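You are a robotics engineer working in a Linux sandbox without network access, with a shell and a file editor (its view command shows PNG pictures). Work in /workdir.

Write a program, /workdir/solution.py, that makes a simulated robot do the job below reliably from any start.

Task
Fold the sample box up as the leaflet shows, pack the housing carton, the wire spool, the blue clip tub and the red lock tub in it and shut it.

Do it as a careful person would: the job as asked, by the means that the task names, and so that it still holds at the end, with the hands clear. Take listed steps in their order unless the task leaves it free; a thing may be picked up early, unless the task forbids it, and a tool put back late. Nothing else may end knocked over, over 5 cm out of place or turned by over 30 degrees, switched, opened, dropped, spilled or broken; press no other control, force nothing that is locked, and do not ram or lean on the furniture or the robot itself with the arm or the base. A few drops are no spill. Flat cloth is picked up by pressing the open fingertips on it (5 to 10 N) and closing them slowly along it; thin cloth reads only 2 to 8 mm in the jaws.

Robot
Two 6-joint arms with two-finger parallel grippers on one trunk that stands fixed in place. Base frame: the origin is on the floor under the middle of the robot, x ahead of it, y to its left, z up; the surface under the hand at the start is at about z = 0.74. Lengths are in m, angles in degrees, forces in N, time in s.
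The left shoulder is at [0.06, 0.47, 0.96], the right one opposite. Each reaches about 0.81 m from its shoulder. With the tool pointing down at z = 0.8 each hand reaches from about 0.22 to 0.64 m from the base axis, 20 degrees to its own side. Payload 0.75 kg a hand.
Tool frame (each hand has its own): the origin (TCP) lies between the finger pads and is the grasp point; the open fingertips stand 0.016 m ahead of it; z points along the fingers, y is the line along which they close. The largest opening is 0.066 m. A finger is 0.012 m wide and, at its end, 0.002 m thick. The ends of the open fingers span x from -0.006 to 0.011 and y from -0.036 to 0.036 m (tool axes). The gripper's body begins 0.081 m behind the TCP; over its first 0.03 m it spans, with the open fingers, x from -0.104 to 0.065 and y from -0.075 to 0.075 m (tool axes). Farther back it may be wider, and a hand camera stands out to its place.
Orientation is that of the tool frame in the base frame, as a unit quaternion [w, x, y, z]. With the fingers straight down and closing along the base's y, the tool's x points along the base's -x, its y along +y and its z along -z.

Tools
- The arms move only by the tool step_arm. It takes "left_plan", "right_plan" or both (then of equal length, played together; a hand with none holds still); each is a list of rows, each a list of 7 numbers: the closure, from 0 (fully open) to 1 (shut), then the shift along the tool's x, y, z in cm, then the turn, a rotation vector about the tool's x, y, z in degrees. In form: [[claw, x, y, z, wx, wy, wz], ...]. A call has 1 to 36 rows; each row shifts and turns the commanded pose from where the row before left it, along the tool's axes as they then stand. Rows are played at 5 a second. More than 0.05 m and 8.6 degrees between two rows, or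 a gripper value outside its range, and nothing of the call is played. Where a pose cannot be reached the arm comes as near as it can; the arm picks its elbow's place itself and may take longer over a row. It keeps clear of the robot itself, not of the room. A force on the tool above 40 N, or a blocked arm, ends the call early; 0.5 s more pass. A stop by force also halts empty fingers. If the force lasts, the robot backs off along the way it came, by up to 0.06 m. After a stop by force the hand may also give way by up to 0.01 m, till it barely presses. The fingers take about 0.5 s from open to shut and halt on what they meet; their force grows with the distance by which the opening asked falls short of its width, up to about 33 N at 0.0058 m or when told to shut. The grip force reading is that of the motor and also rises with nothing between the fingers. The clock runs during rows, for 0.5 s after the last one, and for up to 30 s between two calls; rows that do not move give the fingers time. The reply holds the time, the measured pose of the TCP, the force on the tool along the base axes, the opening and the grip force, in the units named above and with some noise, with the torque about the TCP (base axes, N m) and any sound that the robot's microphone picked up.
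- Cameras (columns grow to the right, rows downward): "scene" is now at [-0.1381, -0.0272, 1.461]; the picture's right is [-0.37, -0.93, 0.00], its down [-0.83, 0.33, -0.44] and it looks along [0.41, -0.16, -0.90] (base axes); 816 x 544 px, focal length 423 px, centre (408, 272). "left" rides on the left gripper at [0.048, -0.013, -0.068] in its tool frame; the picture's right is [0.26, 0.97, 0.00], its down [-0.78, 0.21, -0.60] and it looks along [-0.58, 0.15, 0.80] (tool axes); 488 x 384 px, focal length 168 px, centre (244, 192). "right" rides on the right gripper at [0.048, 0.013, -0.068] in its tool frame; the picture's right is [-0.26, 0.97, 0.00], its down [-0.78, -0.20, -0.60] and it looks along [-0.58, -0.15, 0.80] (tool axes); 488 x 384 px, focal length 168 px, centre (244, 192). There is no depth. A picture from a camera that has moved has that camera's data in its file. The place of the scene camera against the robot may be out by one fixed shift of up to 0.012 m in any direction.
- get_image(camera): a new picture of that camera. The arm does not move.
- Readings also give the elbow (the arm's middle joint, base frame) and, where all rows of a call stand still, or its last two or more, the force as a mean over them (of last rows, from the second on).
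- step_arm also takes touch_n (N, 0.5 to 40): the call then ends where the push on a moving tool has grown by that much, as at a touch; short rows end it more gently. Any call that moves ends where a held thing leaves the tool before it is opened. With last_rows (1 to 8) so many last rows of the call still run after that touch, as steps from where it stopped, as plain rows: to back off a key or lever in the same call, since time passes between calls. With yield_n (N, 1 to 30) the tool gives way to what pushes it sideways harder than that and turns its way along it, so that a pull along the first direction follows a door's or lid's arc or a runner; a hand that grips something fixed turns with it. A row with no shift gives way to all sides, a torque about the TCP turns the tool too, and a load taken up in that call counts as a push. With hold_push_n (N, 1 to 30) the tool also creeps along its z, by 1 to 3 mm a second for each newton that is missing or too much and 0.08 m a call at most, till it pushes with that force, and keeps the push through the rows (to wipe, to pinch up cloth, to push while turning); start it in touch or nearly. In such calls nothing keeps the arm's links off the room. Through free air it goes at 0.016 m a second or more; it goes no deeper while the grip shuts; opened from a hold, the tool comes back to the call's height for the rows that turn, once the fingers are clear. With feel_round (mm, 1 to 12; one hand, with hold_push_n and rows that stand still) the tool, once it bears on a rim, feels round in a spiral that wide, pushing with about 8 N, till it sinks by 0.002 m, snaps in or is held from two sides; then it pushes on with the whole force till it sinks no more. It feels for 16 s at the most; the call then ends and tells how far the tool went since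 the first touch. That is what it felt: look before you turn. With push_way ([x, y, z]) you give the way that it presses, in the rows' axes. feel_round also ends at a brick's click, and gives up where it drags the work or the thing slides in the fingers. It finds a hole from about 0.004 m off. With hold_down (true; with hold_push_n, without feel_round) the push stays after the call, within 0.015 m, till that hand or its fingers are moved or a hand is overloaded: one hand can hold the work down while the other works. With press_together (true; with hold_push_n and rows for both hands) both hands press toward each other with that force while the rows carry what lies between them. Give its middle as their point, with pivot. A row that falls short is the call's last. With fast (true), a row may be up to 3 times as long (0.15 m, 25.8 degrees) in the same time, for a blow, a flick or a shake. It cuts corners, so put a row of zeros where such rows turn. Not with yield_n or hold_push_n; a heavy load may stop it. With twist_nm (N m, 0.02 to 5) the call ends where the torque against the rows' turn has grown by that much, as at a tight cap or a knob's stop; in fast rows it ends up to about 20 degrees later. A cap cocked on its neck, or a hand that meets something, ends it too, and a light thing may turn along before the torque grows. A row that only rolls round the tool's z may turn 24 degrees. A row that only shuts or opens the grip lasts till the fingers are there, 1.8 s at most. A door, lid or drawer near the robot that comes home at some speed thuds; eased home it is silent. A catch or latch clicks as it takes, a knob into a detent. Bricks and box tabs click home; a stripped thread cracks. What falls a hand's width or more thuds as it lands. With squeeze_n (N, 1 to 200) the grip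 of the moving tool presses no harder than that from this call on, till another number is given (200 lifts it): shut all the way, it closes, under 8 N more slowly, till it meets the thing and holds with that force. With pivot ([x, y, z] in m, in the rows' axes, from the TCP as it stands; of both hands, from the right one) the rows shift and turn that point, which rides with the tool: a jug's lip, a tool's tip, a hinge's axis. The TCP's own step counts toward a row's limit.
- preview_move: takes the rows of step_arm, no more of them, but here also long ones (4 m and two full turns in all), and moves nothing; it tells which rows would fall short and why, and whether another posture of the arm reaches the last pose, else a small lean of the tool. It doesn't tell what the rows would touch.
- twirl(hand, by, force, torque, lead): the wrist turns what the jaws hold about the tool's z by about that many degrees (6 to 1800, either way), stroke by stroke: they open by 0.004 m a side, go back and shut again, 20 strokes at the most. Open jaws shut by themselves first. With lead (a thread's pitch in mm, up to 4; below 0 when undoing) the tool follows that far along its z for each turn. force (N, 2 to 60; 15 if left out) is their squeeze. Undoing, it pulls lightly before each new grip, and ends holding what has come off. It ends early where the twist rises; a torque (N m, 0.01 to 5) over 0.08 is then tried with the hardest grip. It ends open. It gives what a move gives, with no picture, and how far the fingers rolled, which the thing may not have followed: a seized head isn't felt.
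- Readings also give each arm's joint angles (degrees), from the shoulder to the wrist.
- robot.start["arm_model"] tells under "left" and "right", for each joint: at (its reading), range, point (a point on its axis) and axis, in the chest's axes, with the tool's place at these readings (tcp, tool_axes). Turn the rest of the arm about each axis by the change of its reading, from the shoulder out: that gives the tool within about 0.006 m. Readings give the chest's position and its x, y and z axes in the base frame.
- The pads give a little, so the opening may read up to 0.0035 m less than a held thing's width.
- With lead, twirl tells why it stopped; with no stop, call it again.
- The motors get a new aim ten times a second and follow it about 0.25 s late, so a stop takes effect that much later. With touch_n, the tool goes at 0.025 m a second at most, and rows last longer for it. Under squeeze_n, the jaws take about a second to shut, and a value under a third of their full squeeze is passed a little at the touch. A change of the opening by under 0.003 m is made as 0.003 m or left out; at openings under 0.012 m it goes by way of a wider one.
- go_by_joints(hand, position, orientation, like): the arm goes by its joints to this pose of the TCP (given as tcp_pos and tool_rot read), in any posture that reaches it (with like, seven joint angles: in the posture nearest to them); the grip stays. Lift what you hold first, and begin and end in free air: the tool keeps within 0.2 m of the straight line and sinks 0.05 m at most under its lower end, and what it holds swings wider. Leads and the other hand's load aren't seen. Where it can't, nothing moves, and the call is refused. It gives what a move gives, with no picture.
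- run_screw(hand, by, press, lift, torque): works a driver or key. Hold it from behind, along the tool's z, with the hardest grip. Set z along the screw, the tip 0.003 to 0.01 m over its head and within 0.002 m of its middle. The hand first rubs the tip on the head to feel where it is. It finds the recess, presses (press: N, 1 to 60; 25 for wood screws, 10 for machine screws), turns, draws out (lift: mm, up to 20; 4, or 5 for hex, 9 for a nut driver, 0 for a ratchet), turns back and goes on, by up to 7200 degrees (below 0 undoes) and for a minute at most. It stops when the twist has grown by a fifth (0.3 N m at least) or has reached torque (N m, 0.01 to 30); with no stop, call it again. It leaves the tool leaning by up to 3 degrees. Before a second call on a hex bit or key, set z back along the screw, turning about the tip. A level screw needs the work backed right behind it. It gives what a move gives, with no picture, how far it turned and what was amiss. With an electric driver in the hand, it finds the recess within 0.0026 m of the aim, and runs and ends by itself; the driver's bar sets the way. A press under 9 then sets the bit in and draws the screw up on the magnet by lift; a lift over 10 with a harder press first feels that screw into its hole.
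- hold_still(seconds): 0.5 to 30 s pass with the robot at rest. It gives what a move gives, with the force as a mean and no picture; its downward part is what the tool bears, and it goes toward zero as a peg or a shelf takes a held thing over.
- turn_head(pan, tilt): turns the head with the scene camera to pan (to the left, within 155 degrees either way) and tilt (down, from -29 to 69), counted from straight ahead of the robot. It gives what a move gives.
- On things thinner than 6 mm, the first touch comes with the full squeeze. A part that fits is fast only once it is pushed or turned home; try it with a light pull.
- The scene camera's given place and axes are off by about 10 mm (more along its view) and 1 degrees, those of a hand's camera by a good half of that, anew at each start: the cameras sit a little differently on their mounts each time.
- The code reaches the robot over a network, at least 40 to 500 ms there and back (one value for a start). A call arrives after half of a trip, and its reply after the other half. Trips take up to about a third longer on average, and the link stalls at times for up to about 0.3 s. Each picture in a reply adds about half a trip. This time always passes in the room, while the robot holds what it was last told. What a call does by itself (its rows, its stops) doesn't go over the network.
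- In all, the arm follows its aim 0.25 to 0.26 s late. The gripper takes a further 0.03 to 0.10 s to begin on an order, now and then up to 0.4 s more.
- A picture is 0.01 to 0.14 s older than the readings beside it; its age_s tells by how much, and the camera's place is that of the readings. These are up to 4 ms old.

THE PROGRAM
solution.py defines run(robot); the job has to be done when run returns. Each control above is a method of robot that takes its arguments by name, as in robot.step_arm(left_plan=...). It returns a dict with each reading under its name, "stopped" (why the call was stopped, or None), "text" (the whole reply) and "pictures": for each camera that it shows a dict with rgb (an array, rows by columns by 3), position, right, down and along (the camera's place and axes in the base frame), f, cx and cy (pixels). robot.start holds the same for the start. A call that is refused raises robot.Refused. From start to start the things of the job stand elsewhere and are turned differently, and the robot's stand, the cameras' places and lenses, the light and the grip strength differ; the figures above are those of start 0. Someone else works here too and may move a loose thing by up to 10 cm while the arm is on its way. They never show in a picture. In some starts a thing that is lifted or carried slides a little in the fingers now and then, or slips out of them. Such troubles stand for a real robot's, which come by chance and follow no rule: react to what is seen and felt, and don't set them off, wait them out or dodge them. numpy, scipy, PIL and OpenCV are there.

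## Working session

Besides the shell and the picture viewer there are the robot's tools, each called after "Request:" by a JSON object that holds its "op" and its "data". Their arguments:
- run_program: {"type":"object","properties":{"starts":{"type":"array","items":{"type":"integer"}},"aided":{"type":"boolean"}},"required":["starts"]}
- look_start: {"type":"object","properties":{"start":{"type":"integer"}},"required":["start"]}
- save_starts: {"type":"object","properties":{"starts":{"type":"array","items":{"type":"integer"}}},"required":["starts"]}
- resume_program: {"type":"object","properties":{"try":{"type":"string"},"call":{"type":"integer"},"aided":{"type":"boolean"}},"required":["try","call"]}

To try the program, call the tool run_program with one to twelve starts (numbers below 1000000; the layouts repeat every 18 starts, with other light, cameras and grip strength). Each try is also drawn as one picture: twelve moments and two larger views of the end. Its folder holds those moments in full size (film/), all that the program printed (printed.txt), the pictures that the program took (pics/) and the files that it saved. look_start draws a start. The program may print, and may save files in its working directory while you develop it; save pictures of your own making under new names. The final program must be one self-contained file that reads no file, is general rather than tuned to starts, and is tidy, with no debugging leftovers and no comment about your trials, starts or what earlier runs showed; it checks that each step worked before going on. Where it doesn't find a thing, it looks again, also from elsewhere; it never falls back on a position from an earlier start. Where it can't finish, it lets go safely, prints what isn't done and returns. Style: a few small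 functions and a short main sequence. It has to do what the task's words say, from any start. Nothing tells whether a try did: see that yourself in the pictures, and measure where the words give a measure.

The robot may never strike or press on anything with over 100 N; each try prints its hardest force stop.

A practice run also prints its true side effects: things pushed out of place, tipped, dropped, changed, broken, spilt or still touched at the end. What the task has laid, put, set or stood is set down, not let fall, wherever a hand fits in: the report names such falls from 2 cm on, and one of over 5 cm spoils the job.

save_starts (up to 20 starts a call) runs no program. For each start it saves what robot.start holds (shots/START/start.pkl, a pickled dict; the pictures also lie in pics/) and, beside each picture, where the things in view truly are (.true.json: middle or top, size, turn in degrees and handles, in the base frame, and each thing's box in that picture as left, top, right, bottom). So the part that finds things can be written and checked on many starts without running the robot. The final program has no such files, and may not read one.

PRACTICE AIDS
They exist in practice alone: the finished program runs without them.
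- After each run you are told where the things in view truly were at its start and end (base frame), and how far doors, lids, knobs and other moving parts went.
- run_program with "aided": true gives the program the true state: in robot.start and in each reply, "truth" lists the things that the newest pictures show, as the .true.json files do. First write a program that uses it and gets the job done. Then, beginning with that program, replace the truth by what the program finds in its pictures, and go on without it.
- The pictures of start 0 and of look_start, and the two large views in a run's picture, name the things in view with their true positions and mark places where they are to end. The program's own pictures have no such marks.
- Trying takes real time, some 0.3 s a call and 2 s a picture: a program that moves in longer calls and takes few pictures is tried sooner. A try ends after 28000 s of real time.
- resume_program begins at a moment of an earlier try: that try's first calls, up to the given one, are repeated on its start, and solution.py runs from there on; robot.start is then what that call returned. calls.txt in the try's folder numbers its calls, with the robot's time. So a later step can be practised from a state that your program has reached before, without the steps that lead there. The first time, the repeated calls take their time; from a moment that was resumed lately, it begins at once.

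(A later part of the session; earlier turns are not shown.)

View /workdir/v/a.png

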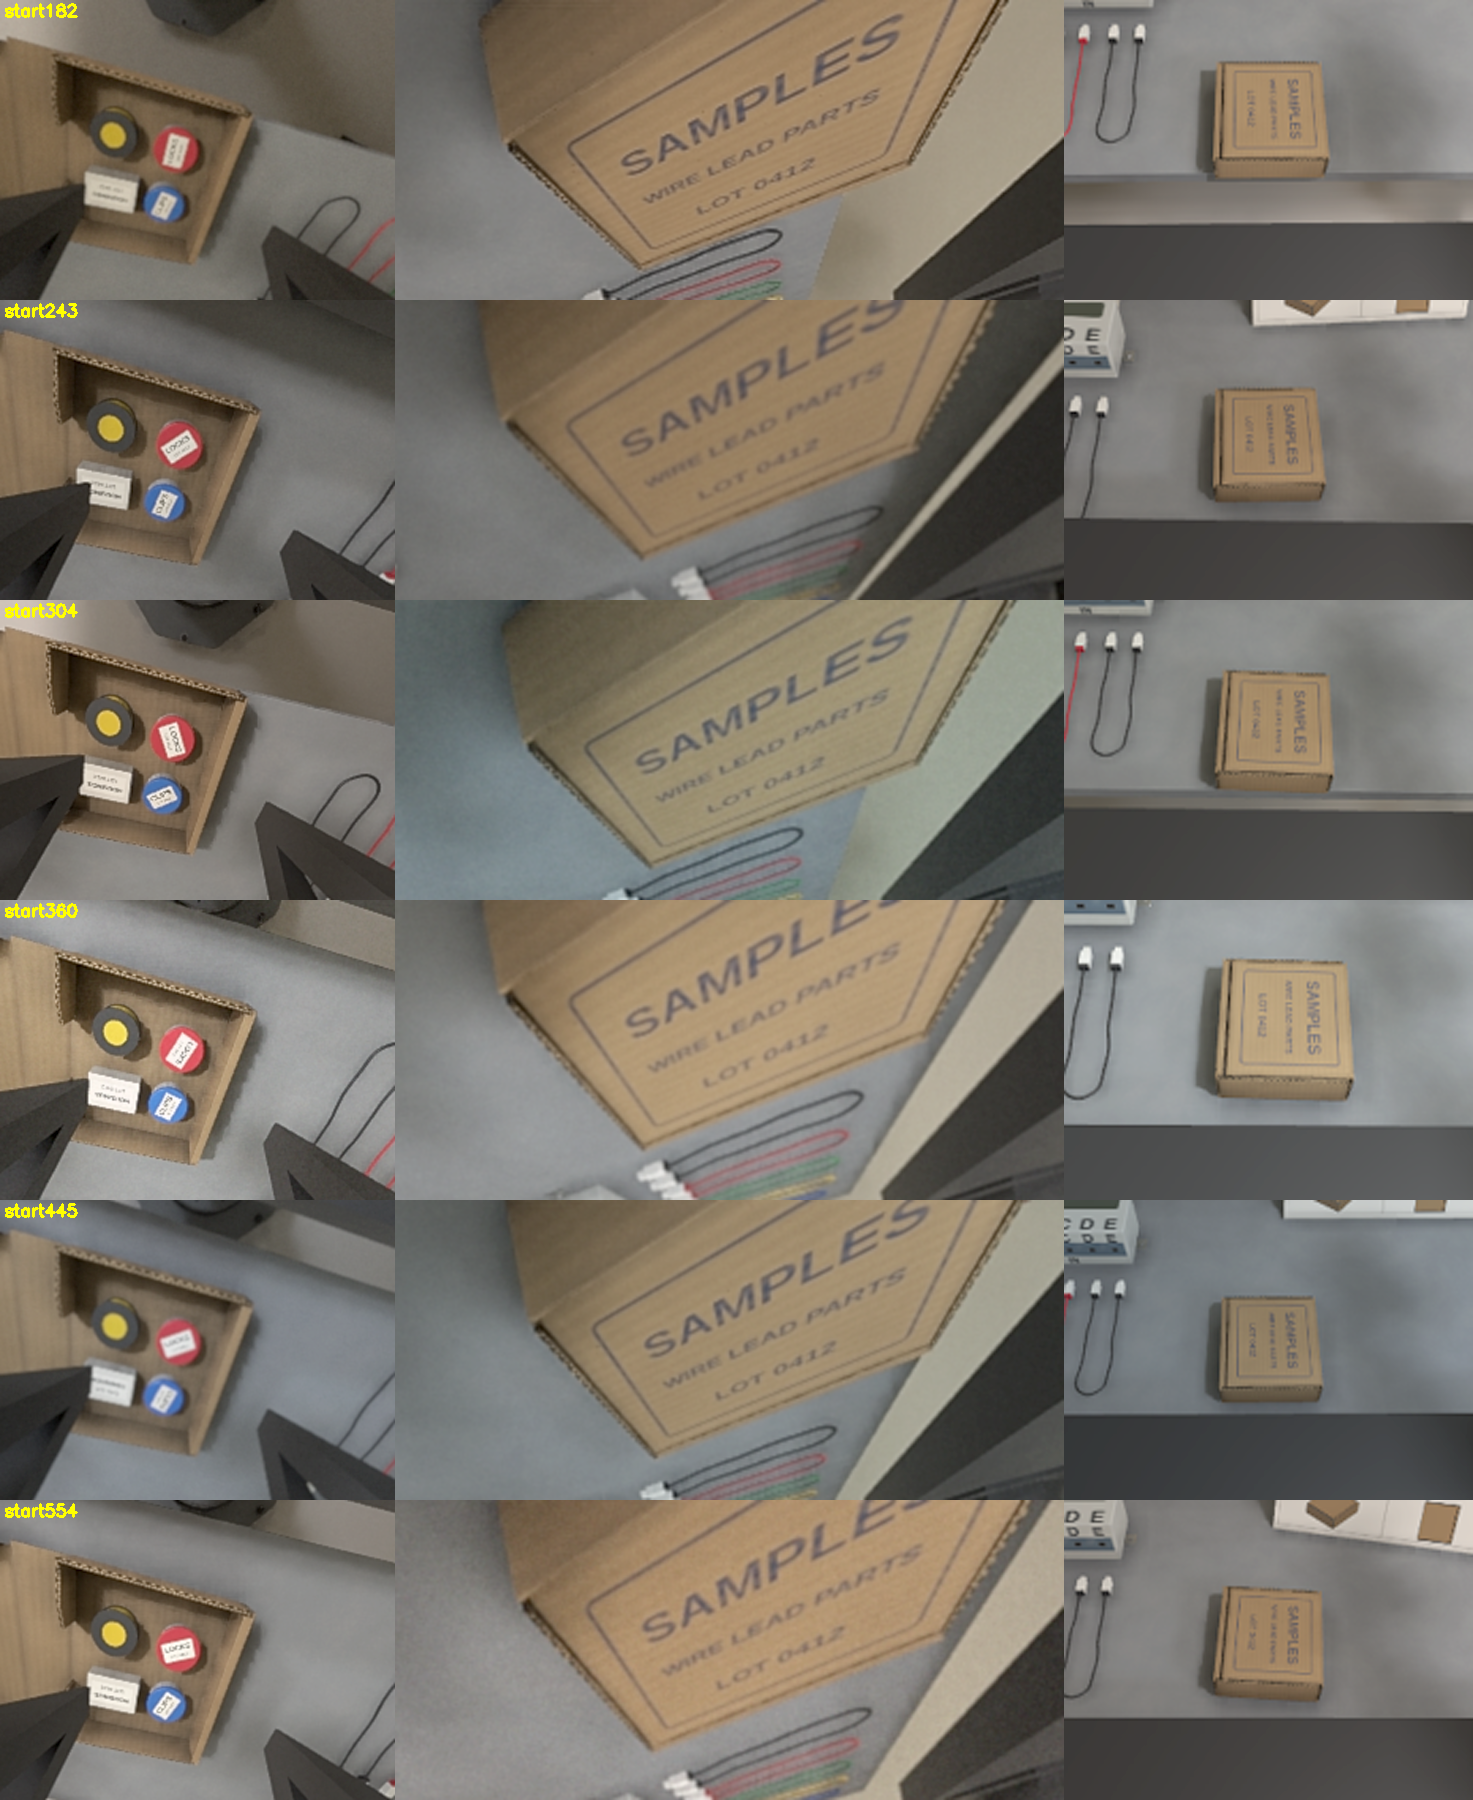

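Request:
{"op": "run_program", "data": {"starts": [613,727,818,910,1002,1113]}}

```text
start 613: the program ran to its end; ended at 834 s after 375 calls; force stops 0; side effects: none; picture: runs/081_start613/film.png
truly, at the start (base frame, m): sample box middle [0.337, -0.103, 0.741], turned -172.0 degrees; housing carton middle [0.46, 0.242, 0.751], turned 18.0 degrees; sample box inside top [0.338, -0.105, 0.743], turned -172.0 degrees; wire spool middle [0.278, 0.184, 0.751], turned -10.0 degrees; blue clip tub middle [0.364, 0.157, 0.751], turned 83.0 degrees; red lock tub middle [0.591, 0.126, 0.751], turned 45.0 degrees; black test lead middle [0.348, 0.329, 0.743]; black lead plug middle [0.467, 0.306, 0.746], turned -90.0 degrees; sample box back wall middle [0.353, -0.207, 0.741], turned to -0.0 degrees (shut 90.0, open 0.0); sample box inner wall middle [0.314, 0.054, 0.741], turned to 0.0 degrees (shut 90.0, open 0.0); sample box right side middle [0.228, -0.119, 0.741], turned to 0.0 degrees (shut 90.0, open 0.0); sample box front wall middle [0.322, 0.001, 0.741], turned to -0.0 degrees (shut 90.0, open 0.0); sample box left side middle [0.446, -0.087, 0.741], turned to 0.0 degrees (shut 90.0, open 0.0); black lead plug middle [0.467, 0.352, 0.746], turned -90.0 degrees; sample box wall top middle [0.318, 0.028, 0.741], turned to -0.0 degrees (shut 90.0, open 0.0); sample box right back ear middle [0.244, -0.223, 0.741], turned to 0.0 degrees (shut 90.0, open 0.0)
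truly, at the end (base frame, m): sample box middle [0.341, -0.025, 0.741], turned 178.0 degrees; housing carton middle [0.372, -0.058, 0.754], turned -92.0 degrees; sample box inside top [0.341, -0.027, 0.743], turned 178.0 degrees; wire spool middle [0.308, -0.057, 0.754], turned -49.0 degrees; blue clip tub middle [0.372, 0.006, 0.754], turned 36.0 degrees; red lock tub middle [0.307, 0.008, 0.754], turned -13.0 degrees; red test lead middle [0.348, 0.427, 0.743]; black test lead middle [0.348, 0.329, 0.743]; red lead plug middle [0.467, 0.404, 0.746], turned -90.0 degrees; red lead plug middle [0.467, 0.45, 0.746], turned -90.0 degrees; black lead plug middle [0.467, 0.352, 0.746], turned -90.0 degrees; green lead plug middle [0.467, 0.502, 0.746], turned -90.0 degrees; orange t-shirt middle [0.411, -0.649, 0.77], its own corners (two of the hem, then the upper outer ends) [[0.357, -0.667, 0.741], [0.369, -0.604, 0.741], [0.399, -0.552, 0.741], [0.457, -0.67, 0.745]], the middle of its top edge [0.4, -0.596, 0.771], 21% lying open; black lead plug middle [0.467, 0.306, 0.746], turned -90.0 degrees; sample box right back ear middle [0.278, -0.102, 0.765], turned to 89.4 degrees (shut 90.0, open 0.0)
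truly, parts that move: sample box back wall turns from 90 (shut) to 0 (open) degrees: -0 at the start, -2.7 to 90.5 on the way, 87.3 at the end; sample box inner wall turns from 90 (shut) to 0 (open) degrees: 0 at the start, 0 to 109.7 on the way, 90.6 at the end; sample box right side turns from 90 (shut) to 0 (open) degrees: 0 at the start, 0 to 146.5 on the way, 89.2 at the end; sample box front wall turns from 90 (shut) to 0 (open) degrees: -0 at the start, -4 to 91 on the way, 89.4 at the end; sample box left side turns from 90 (shut) to 0 (open) degrees: 0 at the start, 0 to 141.4 on the way, 89.2 at the end; sample box wall top turns from 90 (shut) to 0 (open) degrees: -0 at the start, -0.3 to 97.4 on the way, 88.6 at the end; sample box right back ear turns from 90 (shut) to 0 (open) degrees: 0 at the start, -23.6 to 157.4 on the way, 89.4 at the end; sample box left back ear turns from 90 (shut) to 0 (open) degrees: 0 at the start, -11.1 to 153.7 on the way, 89.4 at the end
The box is folded, packed and shut.

start 727: the program ran to its end; ended at 889 s after 403 calls; force stops 0; side effects: none; picture: runs/081_start727/film.png
truly, at the start (base frame, m): sample box middle [0.517, -0.185, 0.741], turned -180.0 degrees; housing carton middle [0.325, -0.167, 0.751], turned 40.0 degrees; sample box inside top [0.517, -0.187, 0.743], turned -180.0 degrees; wire spool middle [0.434, 0.085, 0.751], turned 129.0 degrees; blue clip tub middle [0.531, 0.151, 0.751], turned 6.0 degrees; red lock tub middle [0.447, 0.165, 0.751], turned 1.0 degrees; sample box right side middle [0.406, -0.186, 0.741], turned to 0.0 degrees (shut 90.0, open 0.0); sample box right front ear middle [0.406, -0.078, 0.741], turned to -0.0 degrees (shut 90.0, open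 0.0); black test lead middle [0.348, 0.329, 0.743]; black lead plug middle [0.467, 0.306, 0.746], turned -90.0 degrees; sample box right back ear middle [0.407, -0.29, 0.741], turned to 0.0 degrees (shut 90.0, open 0.0); sample box inner wall middle [0.516, -0.027, 0.741], turned to 0.0 degrees (shut 90.0, open 0.0); black lead plug middle [0.467, 0.352, 0.746], turned -90.0 degrees; sample box front wall middle [0.516, -0.08, 0.741], turned to -0.0 degrees (shut 90.0, open 0.0); sample box wall top middle [0.516, -0.053, 0.741], turned to -0.0 degrees (shut 90.0, open 0.0); sample box back wall middle [0.517, -0.29, 0.741], turned to -0.0 degrees (shut 90.0, open 0.0)
truly, at the end (base frame, m): sample box middle [0.335, -0.03, 0.741], turned 178.0 degrees; housing carton middle [0.368, 0.003, 0.754], turned 88.0 degrees; sample box inside top [0.335, -0.031, 0.743], turned 178.0 degrees; wire spool middle [0.365, -0.062, 0.754], turned 78.0 degrees; blue clip tub middle [0.302, -0.063, 0.754], turned -52.0 degrees; red lock tub middle [0.304, 0.001, 0.754], turned -55.0 degrees; red test lead middle [0.348, 0.427, 0.743]; black test lead middle [0.348, 0.329, 0.743]; red lead plug middle [0.467, 0.404, 0.746], turned -90.0 degrees; red lead plug middle [0.467, 0.45, 0.746], turned -90.0 degrees; black lead plug middle [0.467, 0.352, 0.746], turned -90.0 degrees; green lead plug middle [0.467, 0.502, 0.746], turned -90.0 degrees; black lead plug middle [0.467, 0.306, 0.746], turned -90.0 degrees; orange t-shirt middle [0.411, -0.649, 0.77], its own corners (two of the hem, then the upper outer ends) [[0.357, -0.667, 0.741], [0.369, -0.604, 0.741], [0.399, -0.552, 0.741], [0.457, -0.67, 0.745]], the middle of its top edge [0.4, -0.596, 0.771], 21% lying open; sample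 box right back ear middle [0.272, -0.106, 0.765], turned to 89.4 degrees (shut 90.0, open 0.0); sample box back wall middle [0.332, -0.112, 0.765], turned to 87.3 degrees (shut 90.0, open 0.0)
truly, parts that move: sample box right side turns from 90 (shut) to 0 (open) degrees: 0 at the start, 0 to 146.6 on the way, 89.2 at the end; sample box right front ear turns from 90 (shut) to 0 (open) degrees: -0 at the start, -23.4 to 145.2 on the way, 89.6 at the end; sample box right back ear turns from 90 (shut) to 0 (open) degrees: 0 at the start, -23.8 to 157 on the way, 89.4 at the end; sample box inner wall turns from 90 (shut) to 0 (open) degrees: 0 at the start, 0 to 108.7 on the way, 90 at the end; sample box front wall turns from 90 (shut) to 0 (open) degrees: -0 at the start, -2.9 to 90.9 on the way, 89.4 at the end; sample box wall top turns from 90 (shut) to 0 (open) degrees: -0 at the start, -0.3 to 97.8 on the way, 89.2 at the end; sample box back wall turns from 90 (shut) to 0 (open) degrees: -0 at the start, -2.9 to 90.5 on the way, 87.3 at the end; sample box right lid wing turns from 90 (shut) to 0 (open) degrees: 0 at the start, 0 to 148.9 on the way, 88.2 at the end
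Trouble: the hand missed the wire spool
The box is folded, packed and shut.

start 818: the program ran to its end; ended at 798 s after 361 calls; force stops 1, the hardest at 40 N; side effects: none; picture: runs/081_start818/film.png
truly, at the start (base frame, m): sample box middle [0.437, -0.083, 0.741], turned 156.0 degrees; housing carton middle [0.415, 0.233, 0.751], turned 115.0 degrees; sample box inside top [0.436, -0.085, 0.743], turned 156.0 degrees; wire spool middle [0.502, 0.177, 0.751], turned 65.0 degrees; blue clip tub middle [0.629, 0.251, 0.751], turned 84.0 degrees; red lock tub middle [0.579, 0.124, 0.751], turned -164.0 degrees; black lead plug middle [0.517, 0.356, 0.746], turned -90.0 degrees; black lead plug middle [0.517, 0.402, 0.746], turned -90.0 degrees; black test lead middle [0.398, 0.379, 0.743]; red lead plug middle [0.517, 0.454, 0.746], turned -90.0 degrees; red lead plug middle [0.517, 0.5, 0.746], turned -90.0 degrees; sample box right back ear middle [0.294, -0.134, 0.741], turned to 0.0 degrees (shut 90.0, open 0.0); red test lead middle [0.398, 0.477, 0.743]; sample box right side middle [0.336, -0.039, 0.741], turned to 0.0 degrees (shut 90.0, open 0.0); sample box back wall middle [0.394, -0.179, 0.741], turned to -0.0 degrees (shut 90.0, open 0.0); sample box right lid wing middle [0.261, -0.233, 0.741], turned to 0.0 degrees (shut 90.0, open 0.0)
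truly, at the end (base frame, m): sample box middle [0.341, -0.036, 0.741], turned 176.0 degrees; housing carton middle [0.369, -0.071, 0.754], turned 86.0 degrees; sample box inside top [0.341, -0.038, 0.743], turned 176.0 degrees; wire spool middle [0.305, -0.067, 0.754], turned 5.0 degrees; blue clip tub middle [0.373, -0.007, 0.754], turned 12.0 degrees; red lock tub middle [0.31, -0.005, 0.754], turned 177.0 degrees; black test lead middle [0.398, 0.379, 0.743]; red test lead middle [0.398, 0.477, 0.743]; orange t-shirt middle [0.461, -0.599, 0.77], its own corners (two of the hem, then the upper outer ends) [[0.407, -0.617, 0.741], [0.419, -0.554, 0.741], [0.448, -0.503, 0.741], [0.507, -0.621, 0.745]], the middle of its top edge [0.45, -0.546, 0.771], 21% lying open; black lead plug middle [0.517, 0.402, 0.746], turned -90.0 degrees; red lead plug middle [0.517, 0.454, 0.746], turned -90.0 degrees; black lead plug middle [0.517, 0.356, 0.746], turned -90.0 degrees; red lead plug middle [0.517, 0.5, 0.746], turned -90.0 degrees; sample box right back ear middle [0.276, -0.11, 0.765], turned to 89.4 degrees (shut 90.0, open 0.0); sample box back wall middle [0.335, -0.119, 0.765], turned to 87.3 degrees (shut 90.0, open 0.0); green lead plug middle [0.517, 0.552, 0.746], turned -90.0 degrees
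truly, parts that move: sample box right back ear turns from 90 (shut) to 0 (open) degrees: 0 at the start, -20.3 to 157.8 on the way, 89.4 at the end; sample box right side turns from 90 (shut) to 0 (open) degrees: 0 at the start, 0 to 145.3 on the way, 89.2 at the end; sample box back wall turns from 90 (shut) to 0 (open) degrees: -0 at the start, -2.4 to 90.5 on the way, 87.3 at the end; sample box right lid wing turns from 90 (shut) to 0 (open) degrees: 0 at the start, 0 to 148.2 on the way, 87.9 at the end; sample box lid turns from 90 (shut) to 0 (open) degrees: 0 at the start, -8.8 to 92.7 on the way, 92.7 at the end; sample box right front ear turns from 90 (shut) to 0 (open) degrees: -0 at the start, -20 to 145.4 on the way, 89.6 at the end; sample box front wall turns from 90 (shut) to 0 (open) degrees: -0 at the start, -2 to 91.2 on the way, 89.4 at the end; sample box left back ear turns from 90 (shut) to 0 (open) degrees: 0 at the start, -13.2 to 154.2 on the way, 89.4 at the end
The box is folded, packed and shut.

start 910: the program ran to its end; ended at 918 s after 384 calls; force stops 0; side effects: none; picture: runs/081_start910/film.png
truly, at the start (base frame, m): sample box middle [0.303, -0.068, 0.741], turned -159.0 degrees; housing carton middle [0.568, 0.179, 0.751], turned 14.0 degrees; sample box inside top [0.303, -0.07, 0.743], turned -159.0 degrees; wire spool middle [0.273, 0.174, 0.751], turned 24.0 degrees; blue clip tub middle [0.471, 0.086, 0.751], turned -83.0 degrees; red lock tub middle [0.412, 0.159, 0.751], turned 79.0 degrees; black lead plug middle [0.417, 0.306, 0.746], turned -90.0 degrees; sample box left front ear middle [0.366, 0.072, 0.741], turned to -0.0 degrees (shut 90.0, open 0.0); black test lead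 middle [0.298, 0.329, 0.743]; black lead plug middle [0.417, 0.352, 0.746], turned -90.0 degrees; sample box inner wall middle [0.245, 0.08, 0.741], turned to 0.0 degrees (shut 90.0, open 0.0); sample box wall top middle [0.254, 0.055, 0.741], turned to -0.0 degrees (shut 90.0, open 0.0); red lead plug middle [0.417, 0.404, 0.746], turned -90.0 degrees; sample box front wall middle [0.264, 0.03, 0.741], turned to -0.0 degrees (shut 90.0, open 0.0); sample box left side middle [0.405, -0.028, 0.741], turned to 0.0 degrees (shut 90.0, open 0.0); red test lead middle [0.298, 0.427, 0.743]
truly, at the end (base frame, m): sample box middle [0.339, -0.027, 0.741], turned 179.0 degrees; housing carton middle [0.367, -0.061, 0.754], turned -93.0 degrees; sample box inside top [0.339, -0.028, 0.743], turned 179.0 degrees; wire spool middle [0.304, -0.06, 0.754], turned 8.0 degrees; blue clip tub middle [0.369, 0.001, 0.754], turned -130.0 degrees; red lock tub middle [0.306, 0.005, 0.754], turned 50.0 degrees; red test lead middle [0.298, 0.427, 0.743]; black test lead middle [0.298, 0.329, 0.743]; red lead plug middle [0.417, 0.404, 0.746], turned -90.0 degrees; red lead plug middle [0.417, 0.45, 0.746], turned -90.0 degrees; black lead plug middle [0.417, 0.352, 0.746], turned -90.0 degrees; green lead plug middle [0.417, 0.502, 0.746], turned -90.0 degrees; black lead plug middle [0.417, 0.306, 0.746], turned -90.0 degrees; orange t-shirt middle [0.361, -0.649, 0.77], its own corners (two of the hem, then the upper outer ends) [[0.307, -0.667, 0.741], [0.319, -0.604, 0.741], [0.348, -0.553, 0.741], [0.407, -0.671, 0.745]], the middle of its top edge [0.35, -0.596, 0.771], 21% lying open; sample box right back ear middle [0.277, -0.104, 0.765], turned to 89.4 degrees (shut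 90.0, open 0.0); sample box back wall middle [0.337, -0.109, 0.765], turned to 87.3 degrees (shut 90.0, open 0.0)
truly, parts that move: sample box left front ear turns from 90 (shut) to 0 (open) degrees: -0 at the start, -13.2 to 143.9 on the way, 89.6 at the end; sample box inner wall turns from 90 (shut) to 0 (open) degrees: 0 at the start, 0 to 109.1 on the way, 89.9 at the end; sample box wall top turns from 90 (shut) to 0 (open) degrees: -0 at the start, -0.3 to 97.6 on the way, 89.3 at the end; sample box front wall turns from 90 (shut) to 0 (open) degrees: -0 at the start, -2.3 to 90.8 on the way, 89.4 at the end; sample box left side turns from 90 (shut) to 0 (open) degrees: 0 at the start, 0 to 142.5 on the way, 89.3 at the end; sample box right side turns from 90 (shut) to 0 (open) degrees: 0 at the start, 0 to 146.2 on the way, 89.3 at the end; sample box back wall turns from 90 (shut) to 0 (open) degrees: -0 at the start, -3.4 to 90.5 on the way, 87.3 at the end; sample box right front ear turns from 90 (shut) to 0 (open) degrees: -0 at the start, -22.5 to 145.9 on the way, 89.6 at the end
The box is folded, packed and shut.

start 1002: the program ran to its end; ended at 938 s after 429 calls; force stops 0; side effects: none; picture: runs/081_start1002/film.png
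truly, at the start (base frame, m): sample box middle [0.366, -0.006, 0.741], turned -179.0 degrees; housing carton middle [0.53, 0.3, 0.751], turned 135.0 degrees; sample box inside top [0.366, -0.008, 0.743], turned -179.0 degrees; wire spool middle [0.487, 0.207, 0.751], turned -156.0 degrees; blue clip tub middle [0.384, 0.23, 0.751], turned -55.0 degrees; red lock tub middle [0.291, 0.22, 0.751], turned -56.0 degrees; black lead plug middle [0.417, 0.406, 0.746], turned -90.0 degrees; black lead plug middle [0.417, 0.452, 0.746], turned -90.0 degrees; black test lead middle [0.298, 0.429, 0.743]; red lead plug middle [0.417, 0.504, 0.746], turned -90.0 degrees; sample box inner wall middle [0.362, 0.153, 0.741], turned to 0.0 degrees (shut 90.0, open 0.0); sample box right side middle [0.256, -0.009, 0.741], turned to 0.0 degrees (shut 90.0, open 0.0); sample box right back ear middle [0.259, -0.113, 0.741], turned to 0.0 degrees (shut 90.0, open 0.0); sample box wall top middle [0.363, 0.126, 0.741], turned to -0.0 degrees (shut 90.0, open 0.0); red lead plug middle [0.417, 0.55, 0.746], turned -90.0 degrees; red test lead middle [0.298, 0.527, 0.743]
truly, at the end (base frame, m): sample box middle [0.346, -0.023, 0.741], turned 178.0 degrees; housing carton middle [0.374, -0.055, 0.754], turned 87.0 degrees; sample box inside top [0.346, -0.025, 0.743], turned 178.0 degrees; wire spool middle [0.309, -0.053, 0.754], turned 145.0 degrees; blue clip tub middle [0.379, 0.009, 0.754], turned -112.0 degrees; red lock tub middle [0.314, 0.009, 0.754], turned -103.0 degrees; black test lead middle [0.298, 0.429, 0.743]; orange t-shirt middle [0.361, -0.549, 0.77], its own corners (two of the hem, then the upper outer ends) [[0.307, -0.567, 0.741], [0.319, -0.504, 0.741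], [0.348, -0.453, 0.741], [0.407, -0.571, 0.745]], the middle of its top edge [0.35, -0.496, 0.771], 21% lying open; red test lead middle [0.298, 0.527, 0.743]; black lead plug middle [0.417, 0.406, 0.746], turned -90.0 degrees; black lead plug middle [0.417, 0.452, 0.746], turned -90.0 degrees; red lead plug middle [0.417, 0.504, 0.746], turned -90.0 degrees; red lead plug middle [0.417, 0.55, 0.746], turned -90.0 degrees; green lead plug middle [0.417, 0.602, 0.746], turned -90.0 degrees; sample box right back ear middle [0.283, -0.099, 0.765], turned to 89.7 degrees (shut 90.0, open 0.0)
truly, parts that move: sample box inner wall turns from 90 (shut) to 0 (open) degrees: 0 at the start, 0 to 108.6 on the way, 91.4 at the end; sample box right side turns from 90 (shut) to 0 (open) degrees: 0 at the start, 0 to 147.1 on the way, 89.2 at the end; sample box right back ear turns from 90 (shut) to 0 (open) degrees: 0 at the start, -25.1 to 156.1 on the way, 89.7 at the end; sample box wall top turns from 90 (shut) to 0 (open) degrees: -0 at the start, -0.3 to 97.3 on the way, 87.7 at the end; sample box back wall turns from 90 (shut) to 0 (open) degrees: -0 at the start, -4.7 to 90.5 on the way, 87.8 at the end; sample box right front ear turns from 90 (shut) to 0 (open) degrees: -0 at the start, -24.7 to 145.9 on the way, 89.6 at the end; sample box front wall turns from 90 (shut) to 0 (open) degrees: -0 at the start, -1 to 91 on the way, 89.4 at the end; sample box right lid wing turns from 90 (shut) to 0 (open) degrees: 0 at the start, -0.6 to 147.3 on the way, 87.6 at the end
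Trouble: the hand missed the blue clip tub
Trouble: the far side would not come up
The box is folded, packed and shut.

start 1113: the program ran to its end; ended at 664 s after 289 calls; force stops 0; side effects: none; picture: runs/081_start1113/film.png
truly, at the start (base frame, m): sample box middle [0.397, -0.085, 0.741], turned 154.0 degrees; housing carton middle [0.427, 0.2, 0.751], turned 137.0 degrees; sample box inside top [0.396, -0.087, 0.743], turned 154.0 degrees; wire spool middle [0.561, 0.115, 0.751], turned 86.0 degrees; blue clip tub middle [0.521, 0.298, 0.751], turned 116.0 degrees; red lock tub middle [0.502, 0.197, 0.751], turned 92.0 degrees; sample box right side middle [0.298, -0.037, 0.741], turned to 0.0 degrees (shut 90.0, open 0.0); sample box back wall middle [0.351, -0.18, 0.741], turned to -0.0 degrees (shut 90.0, open 0.0); sample box right back ear middle [0.252, -0.131, 0.741], turned to 0.0 degrees (shut 90.0, open 0.0); black test lead middle [0.398, 0.429, 0.743]; sample box front wall middle [0.444, 0.009, 0.741], turned to -0.0 degrees (shut 90.0, open 0.0); sample box right front ear middle [0.346, 0.06, 0.741], turned to -0.0 degrees (shut 90.0, open 0.0); sample box left side middle [0.496, -0.134, 0.741], turned to 0.0 degrees (shut 90.0, open 0.0); black lead plug middle [0.517, 0.406, 0.746], turned -90.0 degrees; sample box left back ear middle [0.449, -0.228, 0.741], turned to 0.0 degrees (shut 90.0, open 0.0); sample box wall top middle [0.456, 0.033, 0.741], turned to -0.0 degrees (shut 90.0, open 0.0)
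truly, at the end (base frame, m): sample box middle [0.328, -0.029, 0.742], turned -179.0 degrees; housing carton middle [0.427, 0.2, 0.751], turned 137.0 degrees; sample box inside top [0.328, -0.031, 0.743], turned -179.0 degrees; wire spool middle [0.561, 0.115, 0.751], turned 86.0 degrees; blue clip tub middle [0.521, 0.298, 0.751], turned 116.0 degrees; red lock tub middle [0.502, 0.197, 0.751], turned 92.0 degrees; sample box lid flap middle [0.334, -0.33, 0.742], turned to 0.1 degrees (shut 90.0, open 0.0); black test lead middle [0.398, 0.429, 0.743]; sample box right lid wing middle [0.232, -0.24, 0.742], turned to 0.1 degrees (shut 90.0, open 0.0); red test lead middle [0.398, 0.527, 0.743]; sample box lid middle [0.332, -0.235, 0.741], turned to 0.0 degrees (shut 90.0, open 0.0); orange t-shirt middle [0.461, -0.549, 0.77], its own corners (two of the hem, then the upper outer ends) [[0.407, -0.567, 0.741], [0.419, -0.504, 0.741], [0.448, -0.453, 0.741], [0.507, -0.571, 0.745]], the middle of its top edge [0.45, -0.496, 0.771], 21% lying open; black lead plug middle [0.517, 0.406, 0.746], turned -90.0 degrees; sample box left lid wing middle [0.432, -0.236, 0.742], turned to 0.2 degrees (shut 90.0, open 0.0); black lead plug middle [0.517, 0.452, 0.746], turned -90.0 degrees; red lead plug middle [0.517, 0.504, 0.746], turned -90.0 degrees
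truly, parts that move: sample box right side turns from 90 (shut) to 0 (open) degrees: 0 at the start, 0 to 146.4 on the way, 88.3 at the end; sample box back wall turns from 90 (shut) to 0 (open) degrees: -0 at the start, -2 to 0.7 on the way, -0 at the end; sample box right back ear turns from 90 (shut) to 0 (open) degrees: 0 at the start, -23.3 to 157.5 on the way, 89.4 at the end; sample box front wall turns from 90 (shut) to 0 (open) degrees: -0 at the start, -2.4 to 90.9 on the way, 89.3 at the end; sample box right front ear turns from 90 (shut) to 0 (open) degrees: -0 at the start, -23 to 145.3 on the way, 89.5 at the end; sample box left side turns from 90 (shut) to 0 (open) degrees: 0 at the start, 0 to 141.3 on the way, 88.3 at the end; sample box left back ear turns from 90 (shut) to 0 (open) degrees: 0 at the start, -10.7 to 155.1 on the way, 89.1 at the end; sample box wall top turns from 90 (shut) to 0 (open) degrees: -0 at the start, -0.3 to 97.8 on the way, 71.3 at the end
Trouble: the left hand lost the card
Trouble: the tabs did not click home
Trouble: the tabs did not click home
Trouble: the tabs did not click home
Trouble: the tabs did not click home
Trouble: the tabs did not click home
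Not done: fold and lock the front wall; fold the back wall, the wings and the flap; pack the parts; shut the lid
```

View /workdir/runs/081_start1113/film.png

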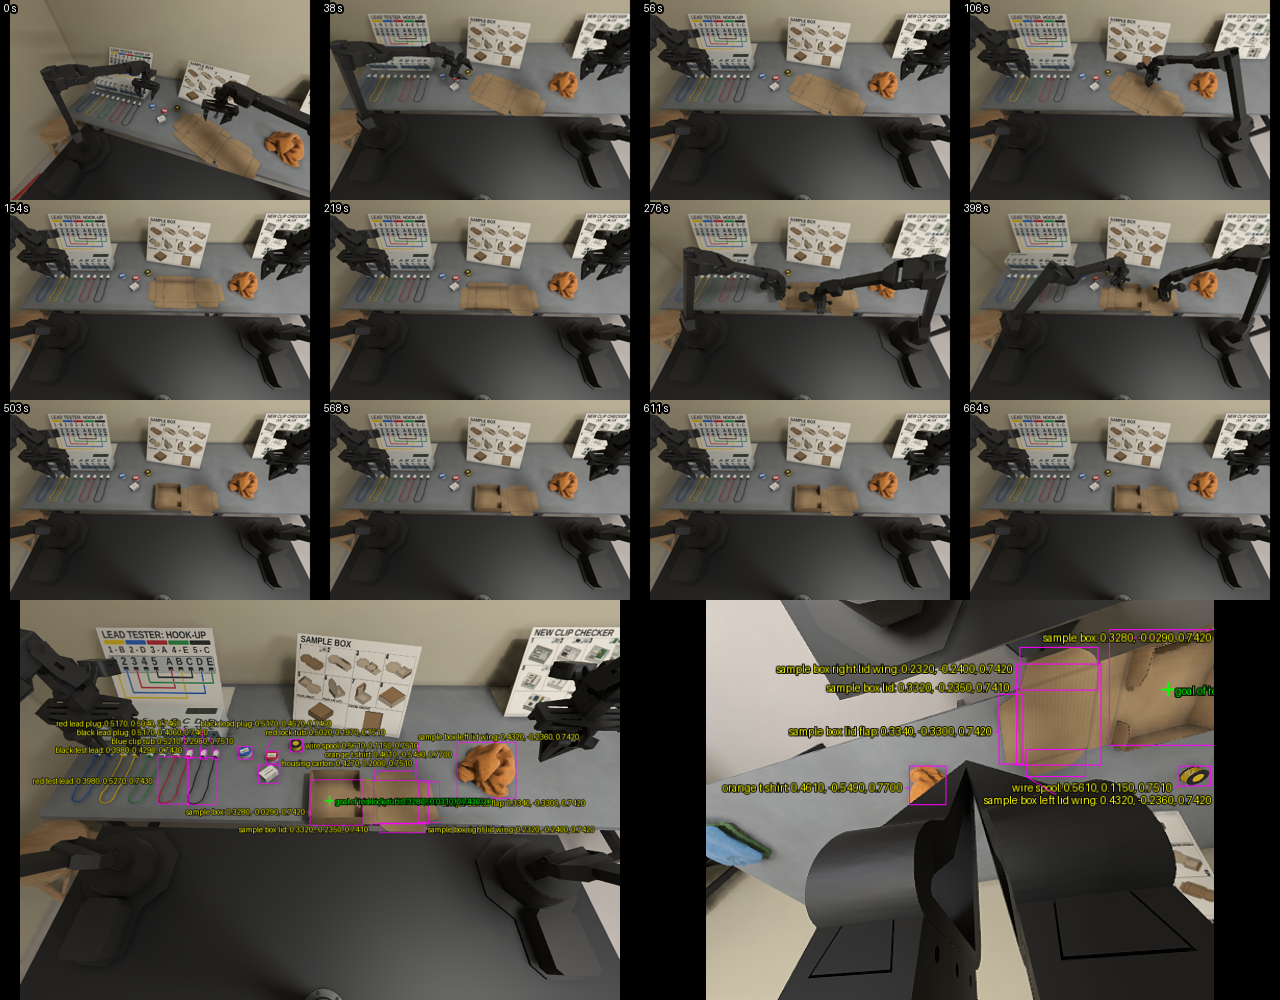

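```bash
cd /workdir && ls runs/081_start1113 runs/081_start1113/pics | head -120; sed -n 150,300p runs/081_start1113/calls.txt | cut -c1-200; ls src dev
```

```text
runs/081_start1113:
calls.txt
film
film.png
pics
printed.txt
solution.py

runs/081_start1113/pics:
000_left.json
000_left.png
000_right.json
000_right.png
000_scene.json
000_scene.png
004_scene.json
004_scene.png
007_right.json
007_right.png
009_right.json
009_right.png
012_right.json
012_right.png
014_right.json
014_right.png
017_right.json
017_right.png
019_right.json
019_right.png
023_left.json
023_left.png
025_left.json
025_left.png
028_left.json
028_left.png
030_left.json
030_left.png
033_left.json
033_left.png
035_left.json
035_left.png
038_scene.json
038_scene.png
039_scene.json
039_scene.png
040_scene.json
040_scene.png
041_scene.json
041_scene.png
045_right.json
045_right.png
056_right.json
056_right.png
067_right.json
067_right.png
077_right.json
077_right.png
087_right.json
087_right.png
096_right.json
096_right.png
098_scene.json
098_scene.png
101_right.json
101_right.png
112_right.json
112_right.png
121_right.json
121_right.png
130_right.json
130_right.png
132_scene.json
132_scene.png
133_scene.json
133_scene.png
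135_right.json
135_right.png
137_right.json
137_right.png
139_right.json
139_right.png
142_right.json
142_right.png
145_left.json
145_left.png
147_left.json
147_left.png
150_left.json
150_left.png
152_left.json
152_left.png
154_scene.json
154_scene.png
155_scene.json
155_scene.png
158_left.json
158_left.png
162_right.json
162_right.png
170_right.json
170_right.png
173_right.json
173_right.png
180_right.json
180_right.png
183_right.json
183_right.png
190_right.json
190_right.png
193_right.json
193_right.png
200_right.json
200_right.png
204_scene.json
204_scene.png
207_right.json
207_right.png
211_left.json
211_left.png
218_left.json
150 317.4 s get_image
151 321.0 s go_by_joints
152 321.8 s step_arm
153 321.9 s get_image
154 326.0 s step_arm
155 333.9 s step_arm
156 337.9 s step_arm
157 341.3 s step_arm
158 344.1 s step_arm
159 344.2 s get_image
160 346.7 s go_by_joints
161 347.6 s step_arm
162 347.7 s get_image
163 351.4 s step_arm
164 359.3 s step_arm
165 363.3 s step_arm
166 366.8 s step_arm
167 369.4 s step_arm
168 369.5 s get_image
169 371.8 s step_arm
170 374.2 s go_by_joints
171 376.4 s go_by_joints
172 376.5 s get_image
173 380.1 s go_by_joints
174 381.1 s step_arm
175 381.2 s get_image
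176 383.8 s step_arm
177 386.2 s go_by_joints
178 387.0 s step_arm
179 387.1 s get_image
180 390.6 s step_arm
181 398.5 s step_arm
182 402.1 s step_arm
183 405.3 s step_arm
184 408.0 s step_arm
185 408.1 s get_image
186 410.5 s go_by_joints
187 411.4 s step_arm
188 411.5 s get_image
189 415.1 s step_arm
190 423.0 s step_arm
191 426.6 s step_arm
192 429.8 s step_arm
193 432.5 s step_arm
194 432.6 s get_image
195 434.7 s step_arm
196 436.7 s go_by_joints
197 439.0 s go_by_joints
198 439.1 s get_image
199 443.1 s go_by_joints
200 445.1 s go_by_joints
201 446.4 s step_arm
202 446.5 s get_image
203 450.2 s step_arm
204 452.6 s step_arm
205 454.6 s step_arm
206 457.3 s step_arm
207 462.7 s step_arm
208 465.5 s step_arm
209 465.6 s get_image
210 466.8 s go_by_joints
211 469.5 s go_by_joints
212 470.5 s step_arm
213 470.6 s get_image
214 473.3 s step_arm
215 478.5 s step_arm
216 480.6 s step_arm
217 481.6 s step_arm
218 483.1 s step_arm
219 484.1 s step_arm
220 486.3 s step_arm
221 487.6 s step_arm
222 488.6 s step_arm
223 489.4 s step_arm
224 491.9 s step_arm
225 495.0 s step_arm
226 496.8 s step_arm
227 498.6 s step_arm
228 500.7 s go_by_joints
229 502.9 s go_by_joints
230 503.1 s get_image
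231 511.2 s go_by_joints
232 511.5 s get_image
233 514.9 s go_by_joints
234 515.0 s get_image
235 518.7 s go_by_joints
236 518.9 s get_image
237 526.7 s step_arm
238 528.1 s step_arm
239 530.7 s step_arm
240 532.5 s step_arm
241 534.8 s go_by_joints
242 535.0 s get_image
243 543.6 s go_by_joints
244 543.7 s get_image
245 547.4 s go_by_joints
246 547.5 s get_image
247 551.2 s go_by_joints
248 551.3 s get_image
249 559.1 s step_arm
250 560.9 s step_arm
251 563.5 s step_arm
252 565.4 s step_arm
253 567.5 s go_by_joints
254 567.6 s get_image
255 575.6 s go_by_joints
256 575.8 s get_image
257 579.4 s go_by_joints
258 579.5 s get_image
259 583.1 s go_by_joints
260 583.3 s get_image
261 591.1 s step_arm
262 592.8 s step_arm
263 595.5 s step_arm
264 597.3 s step_arm
265 599.4 s go_by_joints
266 599.5 s get_image
267 607.6 s go_by_joints
268 607.7 s get_image
269 611.2 s go_by_joints
270 611.3 s get_image
271 615.0 s go_by_joints
272 615.1 s get_image
273 622.9 s step_arm
274 624.5 s step_arm
275 627.5 s step_arm
276 629.3 s step_arm
277 631.4 s go_by_joints
278 631.5 s get_image
279 640.1 s go_by_joints
280 640.2 s get_image
281 643.7 s go_by_joints
282 643.8 s get_image
283 647.5 s go_by_joints
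284 647.6 s get_image
285 655.5 s step_arm
286 656.9 s step_arm
287 659.5 s step_arm
288 661.4 s step_arm
289 663.5 s go_by_joints
dev:
a1.py
a2.py
a3.py
a4.py
a5.py
a5b.py
a6.py
a7.py
a8.py
arm.py
bare.pkl
common.py
dry.py
dry2.py
dryall.sh
e1.py
e2.py
e3.py
e4.py
e5.py
e6.py
e7.py
e8.py
e9.py
ends.py
fake.py
fits.pkl
g.pkl
kin.py
lg.sh
maps.py
mk.sh
model.py
mont.py
ov.py
plans.py
raw.py
rect.py
st.py
t_b.py
t_c.py
t_e.py
t_f.py
t_h.py
t_it.py
t_items.py
t_l.py
t_m.py
t_p.py
t_s.py
t_s2.py
t_see.py
t_w.py
tile.py

src:
a_base.py
b_arm.py
c_box.py
d2_find.py
d_see.py
dev.py
e_look.py
f_pack.py
final.sh
g_fold.py
h_main.py
lib.py
mk.sh
old
rs.sh
```

```bash
cd /workdir && grep -n "^def \|^class \|^    def " solution.py
```

```text
20:class Trouble(Exception):
24:def need(condition, complaint):
31:def sin(angle):
35:def cos(angle):
39:def unit(v):
43:def distance(points, place):
48:def pose_of(rot, pos):
54:def shift(x=0.0, y=0.0, z=0.0):
58:def turn(axis, angle=1.0):
62:def inv(pose):
66:def apply(pose, points):
70:def rotvec(pose):
74:def blend(a, b, t):
78:def strides(change, length, angle):
83:def sweep(start, end, step=6.0):
87:def tip(camera=1, finger=0.0):
96:def camera_pose(picture):
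101:def nudge(twist, pivot=(0, 0, 0)):
106:def twist_of(change, pivot=(0, 0, 0)):
120:class Arm:
123:    def __init__(self, name, start):
139:    def read(self, reply):
149:    def settle(self, command, joints):
153:    def forward(self, joints):
164:    def refine(self, joints, pose, damping=1e-4):
173:    def inverse(self, pose, near=None):
188:    def margin(self, path):
201:    def easiest(self, paths):
205:    def pose(self):
208:    def command_for(self, joints, heading=0.0, wrench=(0,) * 6):
217:    def row(self, pose, gap, wrench):
227:    def rows(self, steps):
245:class Body:
248:    def __init__(self, robot, start):
252:    def take(self, reply, moved):
269:    def jump(self, arm, pose):
283:    def move(self, arm, *steps, **options):
286:    def move_both(self, plans, **options):
302:    def stroke(self, arm, step, helper):
311:    def release(self, arm, gap=24):
316:    def park(self, *arms):
322:    def let_go(self):
338:def both_sides(half):
342:def mirrored(outline):
346:def ear(length):
380:def lying(x, y, yaw):
384:def levelled(pose):
388:class Box:
391:    def __init__(self, pose, angles=None):
394:    def bent(self, **angles):
397:    def frame(self, name, angle=None):
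404:    def frames(self):
407:    def nudged(self, change, pivot):
411:    def covers(self, eye, points):
422:    def rims(self):
428:    def standing(self):
432:    def edges(self, eye):
450:def inside(outline, points):
456:def lineage(name):
460:def dots(line, spacing):
471:def borders():
498:def sample(image, pixels):
503:def contrast(image):
507:class Picture:
510:    def __init__(self, data, pose, gains=1.0):
526:    def project(self, points):
530:    def shows(self, pixels):
533:    def card_edge(self, lines):
540:    def finger_edge(self, lines):
545:    def match(self, edges, detector, reach):
570:    def fit(self, model, spread, pivot, detector, reaches=(16, 10, 6, 4, 3, 2)):
592:    def evidence(self, box):
600:    def top_view(self, image, points):
606:def grid(middle, half, cell):
613:def matches(image, stamp):
617:def colour_gains(data):
629:class Fingers:
634:    def __init__(self, pose):
637:    def nudged(self, change, pivot):
640:    def edges(self, eye):
648:def explain(arms, shots, stays):
655:    def unpack(x):
663:    def errors(x):
681:def shot_of(arm, picture, fit, pivot, slack, stay):
704:def shadow(box, points, eye):
709:def find_box(picture, box, radius, turned, cell=6):
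724:def colours(rgb, view, cell):
730:    def ground(image):
741:def outside(name, yaw, points):
748:def match_part(picture, name, near, half, cell, yaws):
770:def find_part(picture, name, near, half):
781:def clearance(taken):
786:def bare_table(picture, things, blur=1):
808:def pointing(way, camera):
814:def viewpoint(arm, target, away, across, roll, span):
826:def best_fit(picture, boxes, spread, pivot, reach):
835:def maybe(creases, *rests):
840:def any_rest(crease):
850:class Looker(Body):
853:    def __init__(self, robot, start):
860:    def picture(self, arm):
865:    def overview(self):
870:    def lookouts(self):
879:    def spread(self, slid, tilt, unsure=()):
885:    def search(self, picture, radius=160, turned=32, tilt=0.4, others=()):
892:    def take_stock(self):
909:    def look_round(self):
918:    def shot_count(self, arm):
921:    def calibrate(self, views):
946:    def shoot(self, arm):
959:    def find_fingers(self, arm):
967:    def adjust(self):
971:    def glance(self, arm, *doubts, slid=6):
984:    def see(self, arm, *doubts):
987:    def inspect(self, arm, y, *doubts):
1000:def facing(place, arm):
1006:def holding(lean, tilt):
1011:class Packer(Looker):
1014:    def places(self, but=None):
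1017:    def stretch(self, name, arm):
1020:    def off_box(self):
1023:    def crowding(self, places, outward):
1028:    def carriage(self, start, goal):
1036:    def choose_grip(self, arm, name, goal, leans=LEANS):
1058:    def spot(self, arm, name, level, within=110):
1066:    def pick(self, arm, name, goal, leans):
1085:    def move_part(self, arm, name, goal, leans=LEANS):
1101:    def relocate(self, arm, name, allowed, cost=0):
1117:    def room(self, stations):
1126:    def clear_way(self, stations):
1140:    def loose(self, slack=0):
1146:    def free_slot(self, arm, name):
1157:    def stow(self, name):
1168:    def pack(self):
1188:def pinching(panel, reach, along=0.0, camera=1, slant=0.0):
1193:def length_of(name):
1197:def sprung(angle):
1202:def between(start, end, count):
1206:class Folder(Packer):
1209:    def expect(self, names, angle):
1212:    def stays_folded(self, name, least):
1217:    def holds(self, arm, layers=1):
1221:    def grasp(self, arm, grip, layers=1):
1230:    def roll(self, arm, held, start, most, end, rows=25, push=None):
1237:    def hold_side(self, arm, name, along):
1244:    def carry(self, arm, goal):
1250:    def slide(self, goal):
1265:    def bring(self, goal):
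1285:    def flip(self, arm, name, along, camera):
1318:    def take_wall(self, arm, name, along, camera):
1332:    def fold_side(self, name, along, camera, goal):
1354:    def square_side(self, arm, name):
1381:    def pin(self, arm, y, lean=0, force=12):
1390:    def unpin(self, arm):
1393:    def fold_ear(self, arm, name):
1412:    def fold_pinned(self, arm, names, helper, y):
1422:    def at_front(self, x, z, lean, gap, along=0):
1426:    def pushing(self, front, top, inner, lean, gap, force, along=0):
1432:    def lift_front(self):
1451:    def roll_front(self):
1467:    def tuck_front(self):
1476:    def seat_tabs(self):
1492:    def fold_front(self):
1516:    def see_lid(self):
1519:    def raise_back(self):
1557:    def fold_wing(self, name):
1576:    def fold_flap(self):
1597:    def swing(self, angle):
1603:    def fold_lid(self):
1625:    def poking(self, name, reach, depth, lean, camera=1, **angles):
1631:    def behind_lid(self, back, lid, reach, lean, camera):
1636:    def guiding(self, lid, flap, reach):
1640:    def raise_lid(self):
1659:    def push_lid(self):
1680:    def is_shut(self, slack):
1683:    def shut(self):
1705:def stations(start, edge, shoulder):
1719:class Job(Folder):
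1722:    def plan(self):
1736:    def recover(self, doubts):
1747:    def attempt(self, step, station=None, *doubts):
1763:def steps(job):
1786:def run(robot):
```

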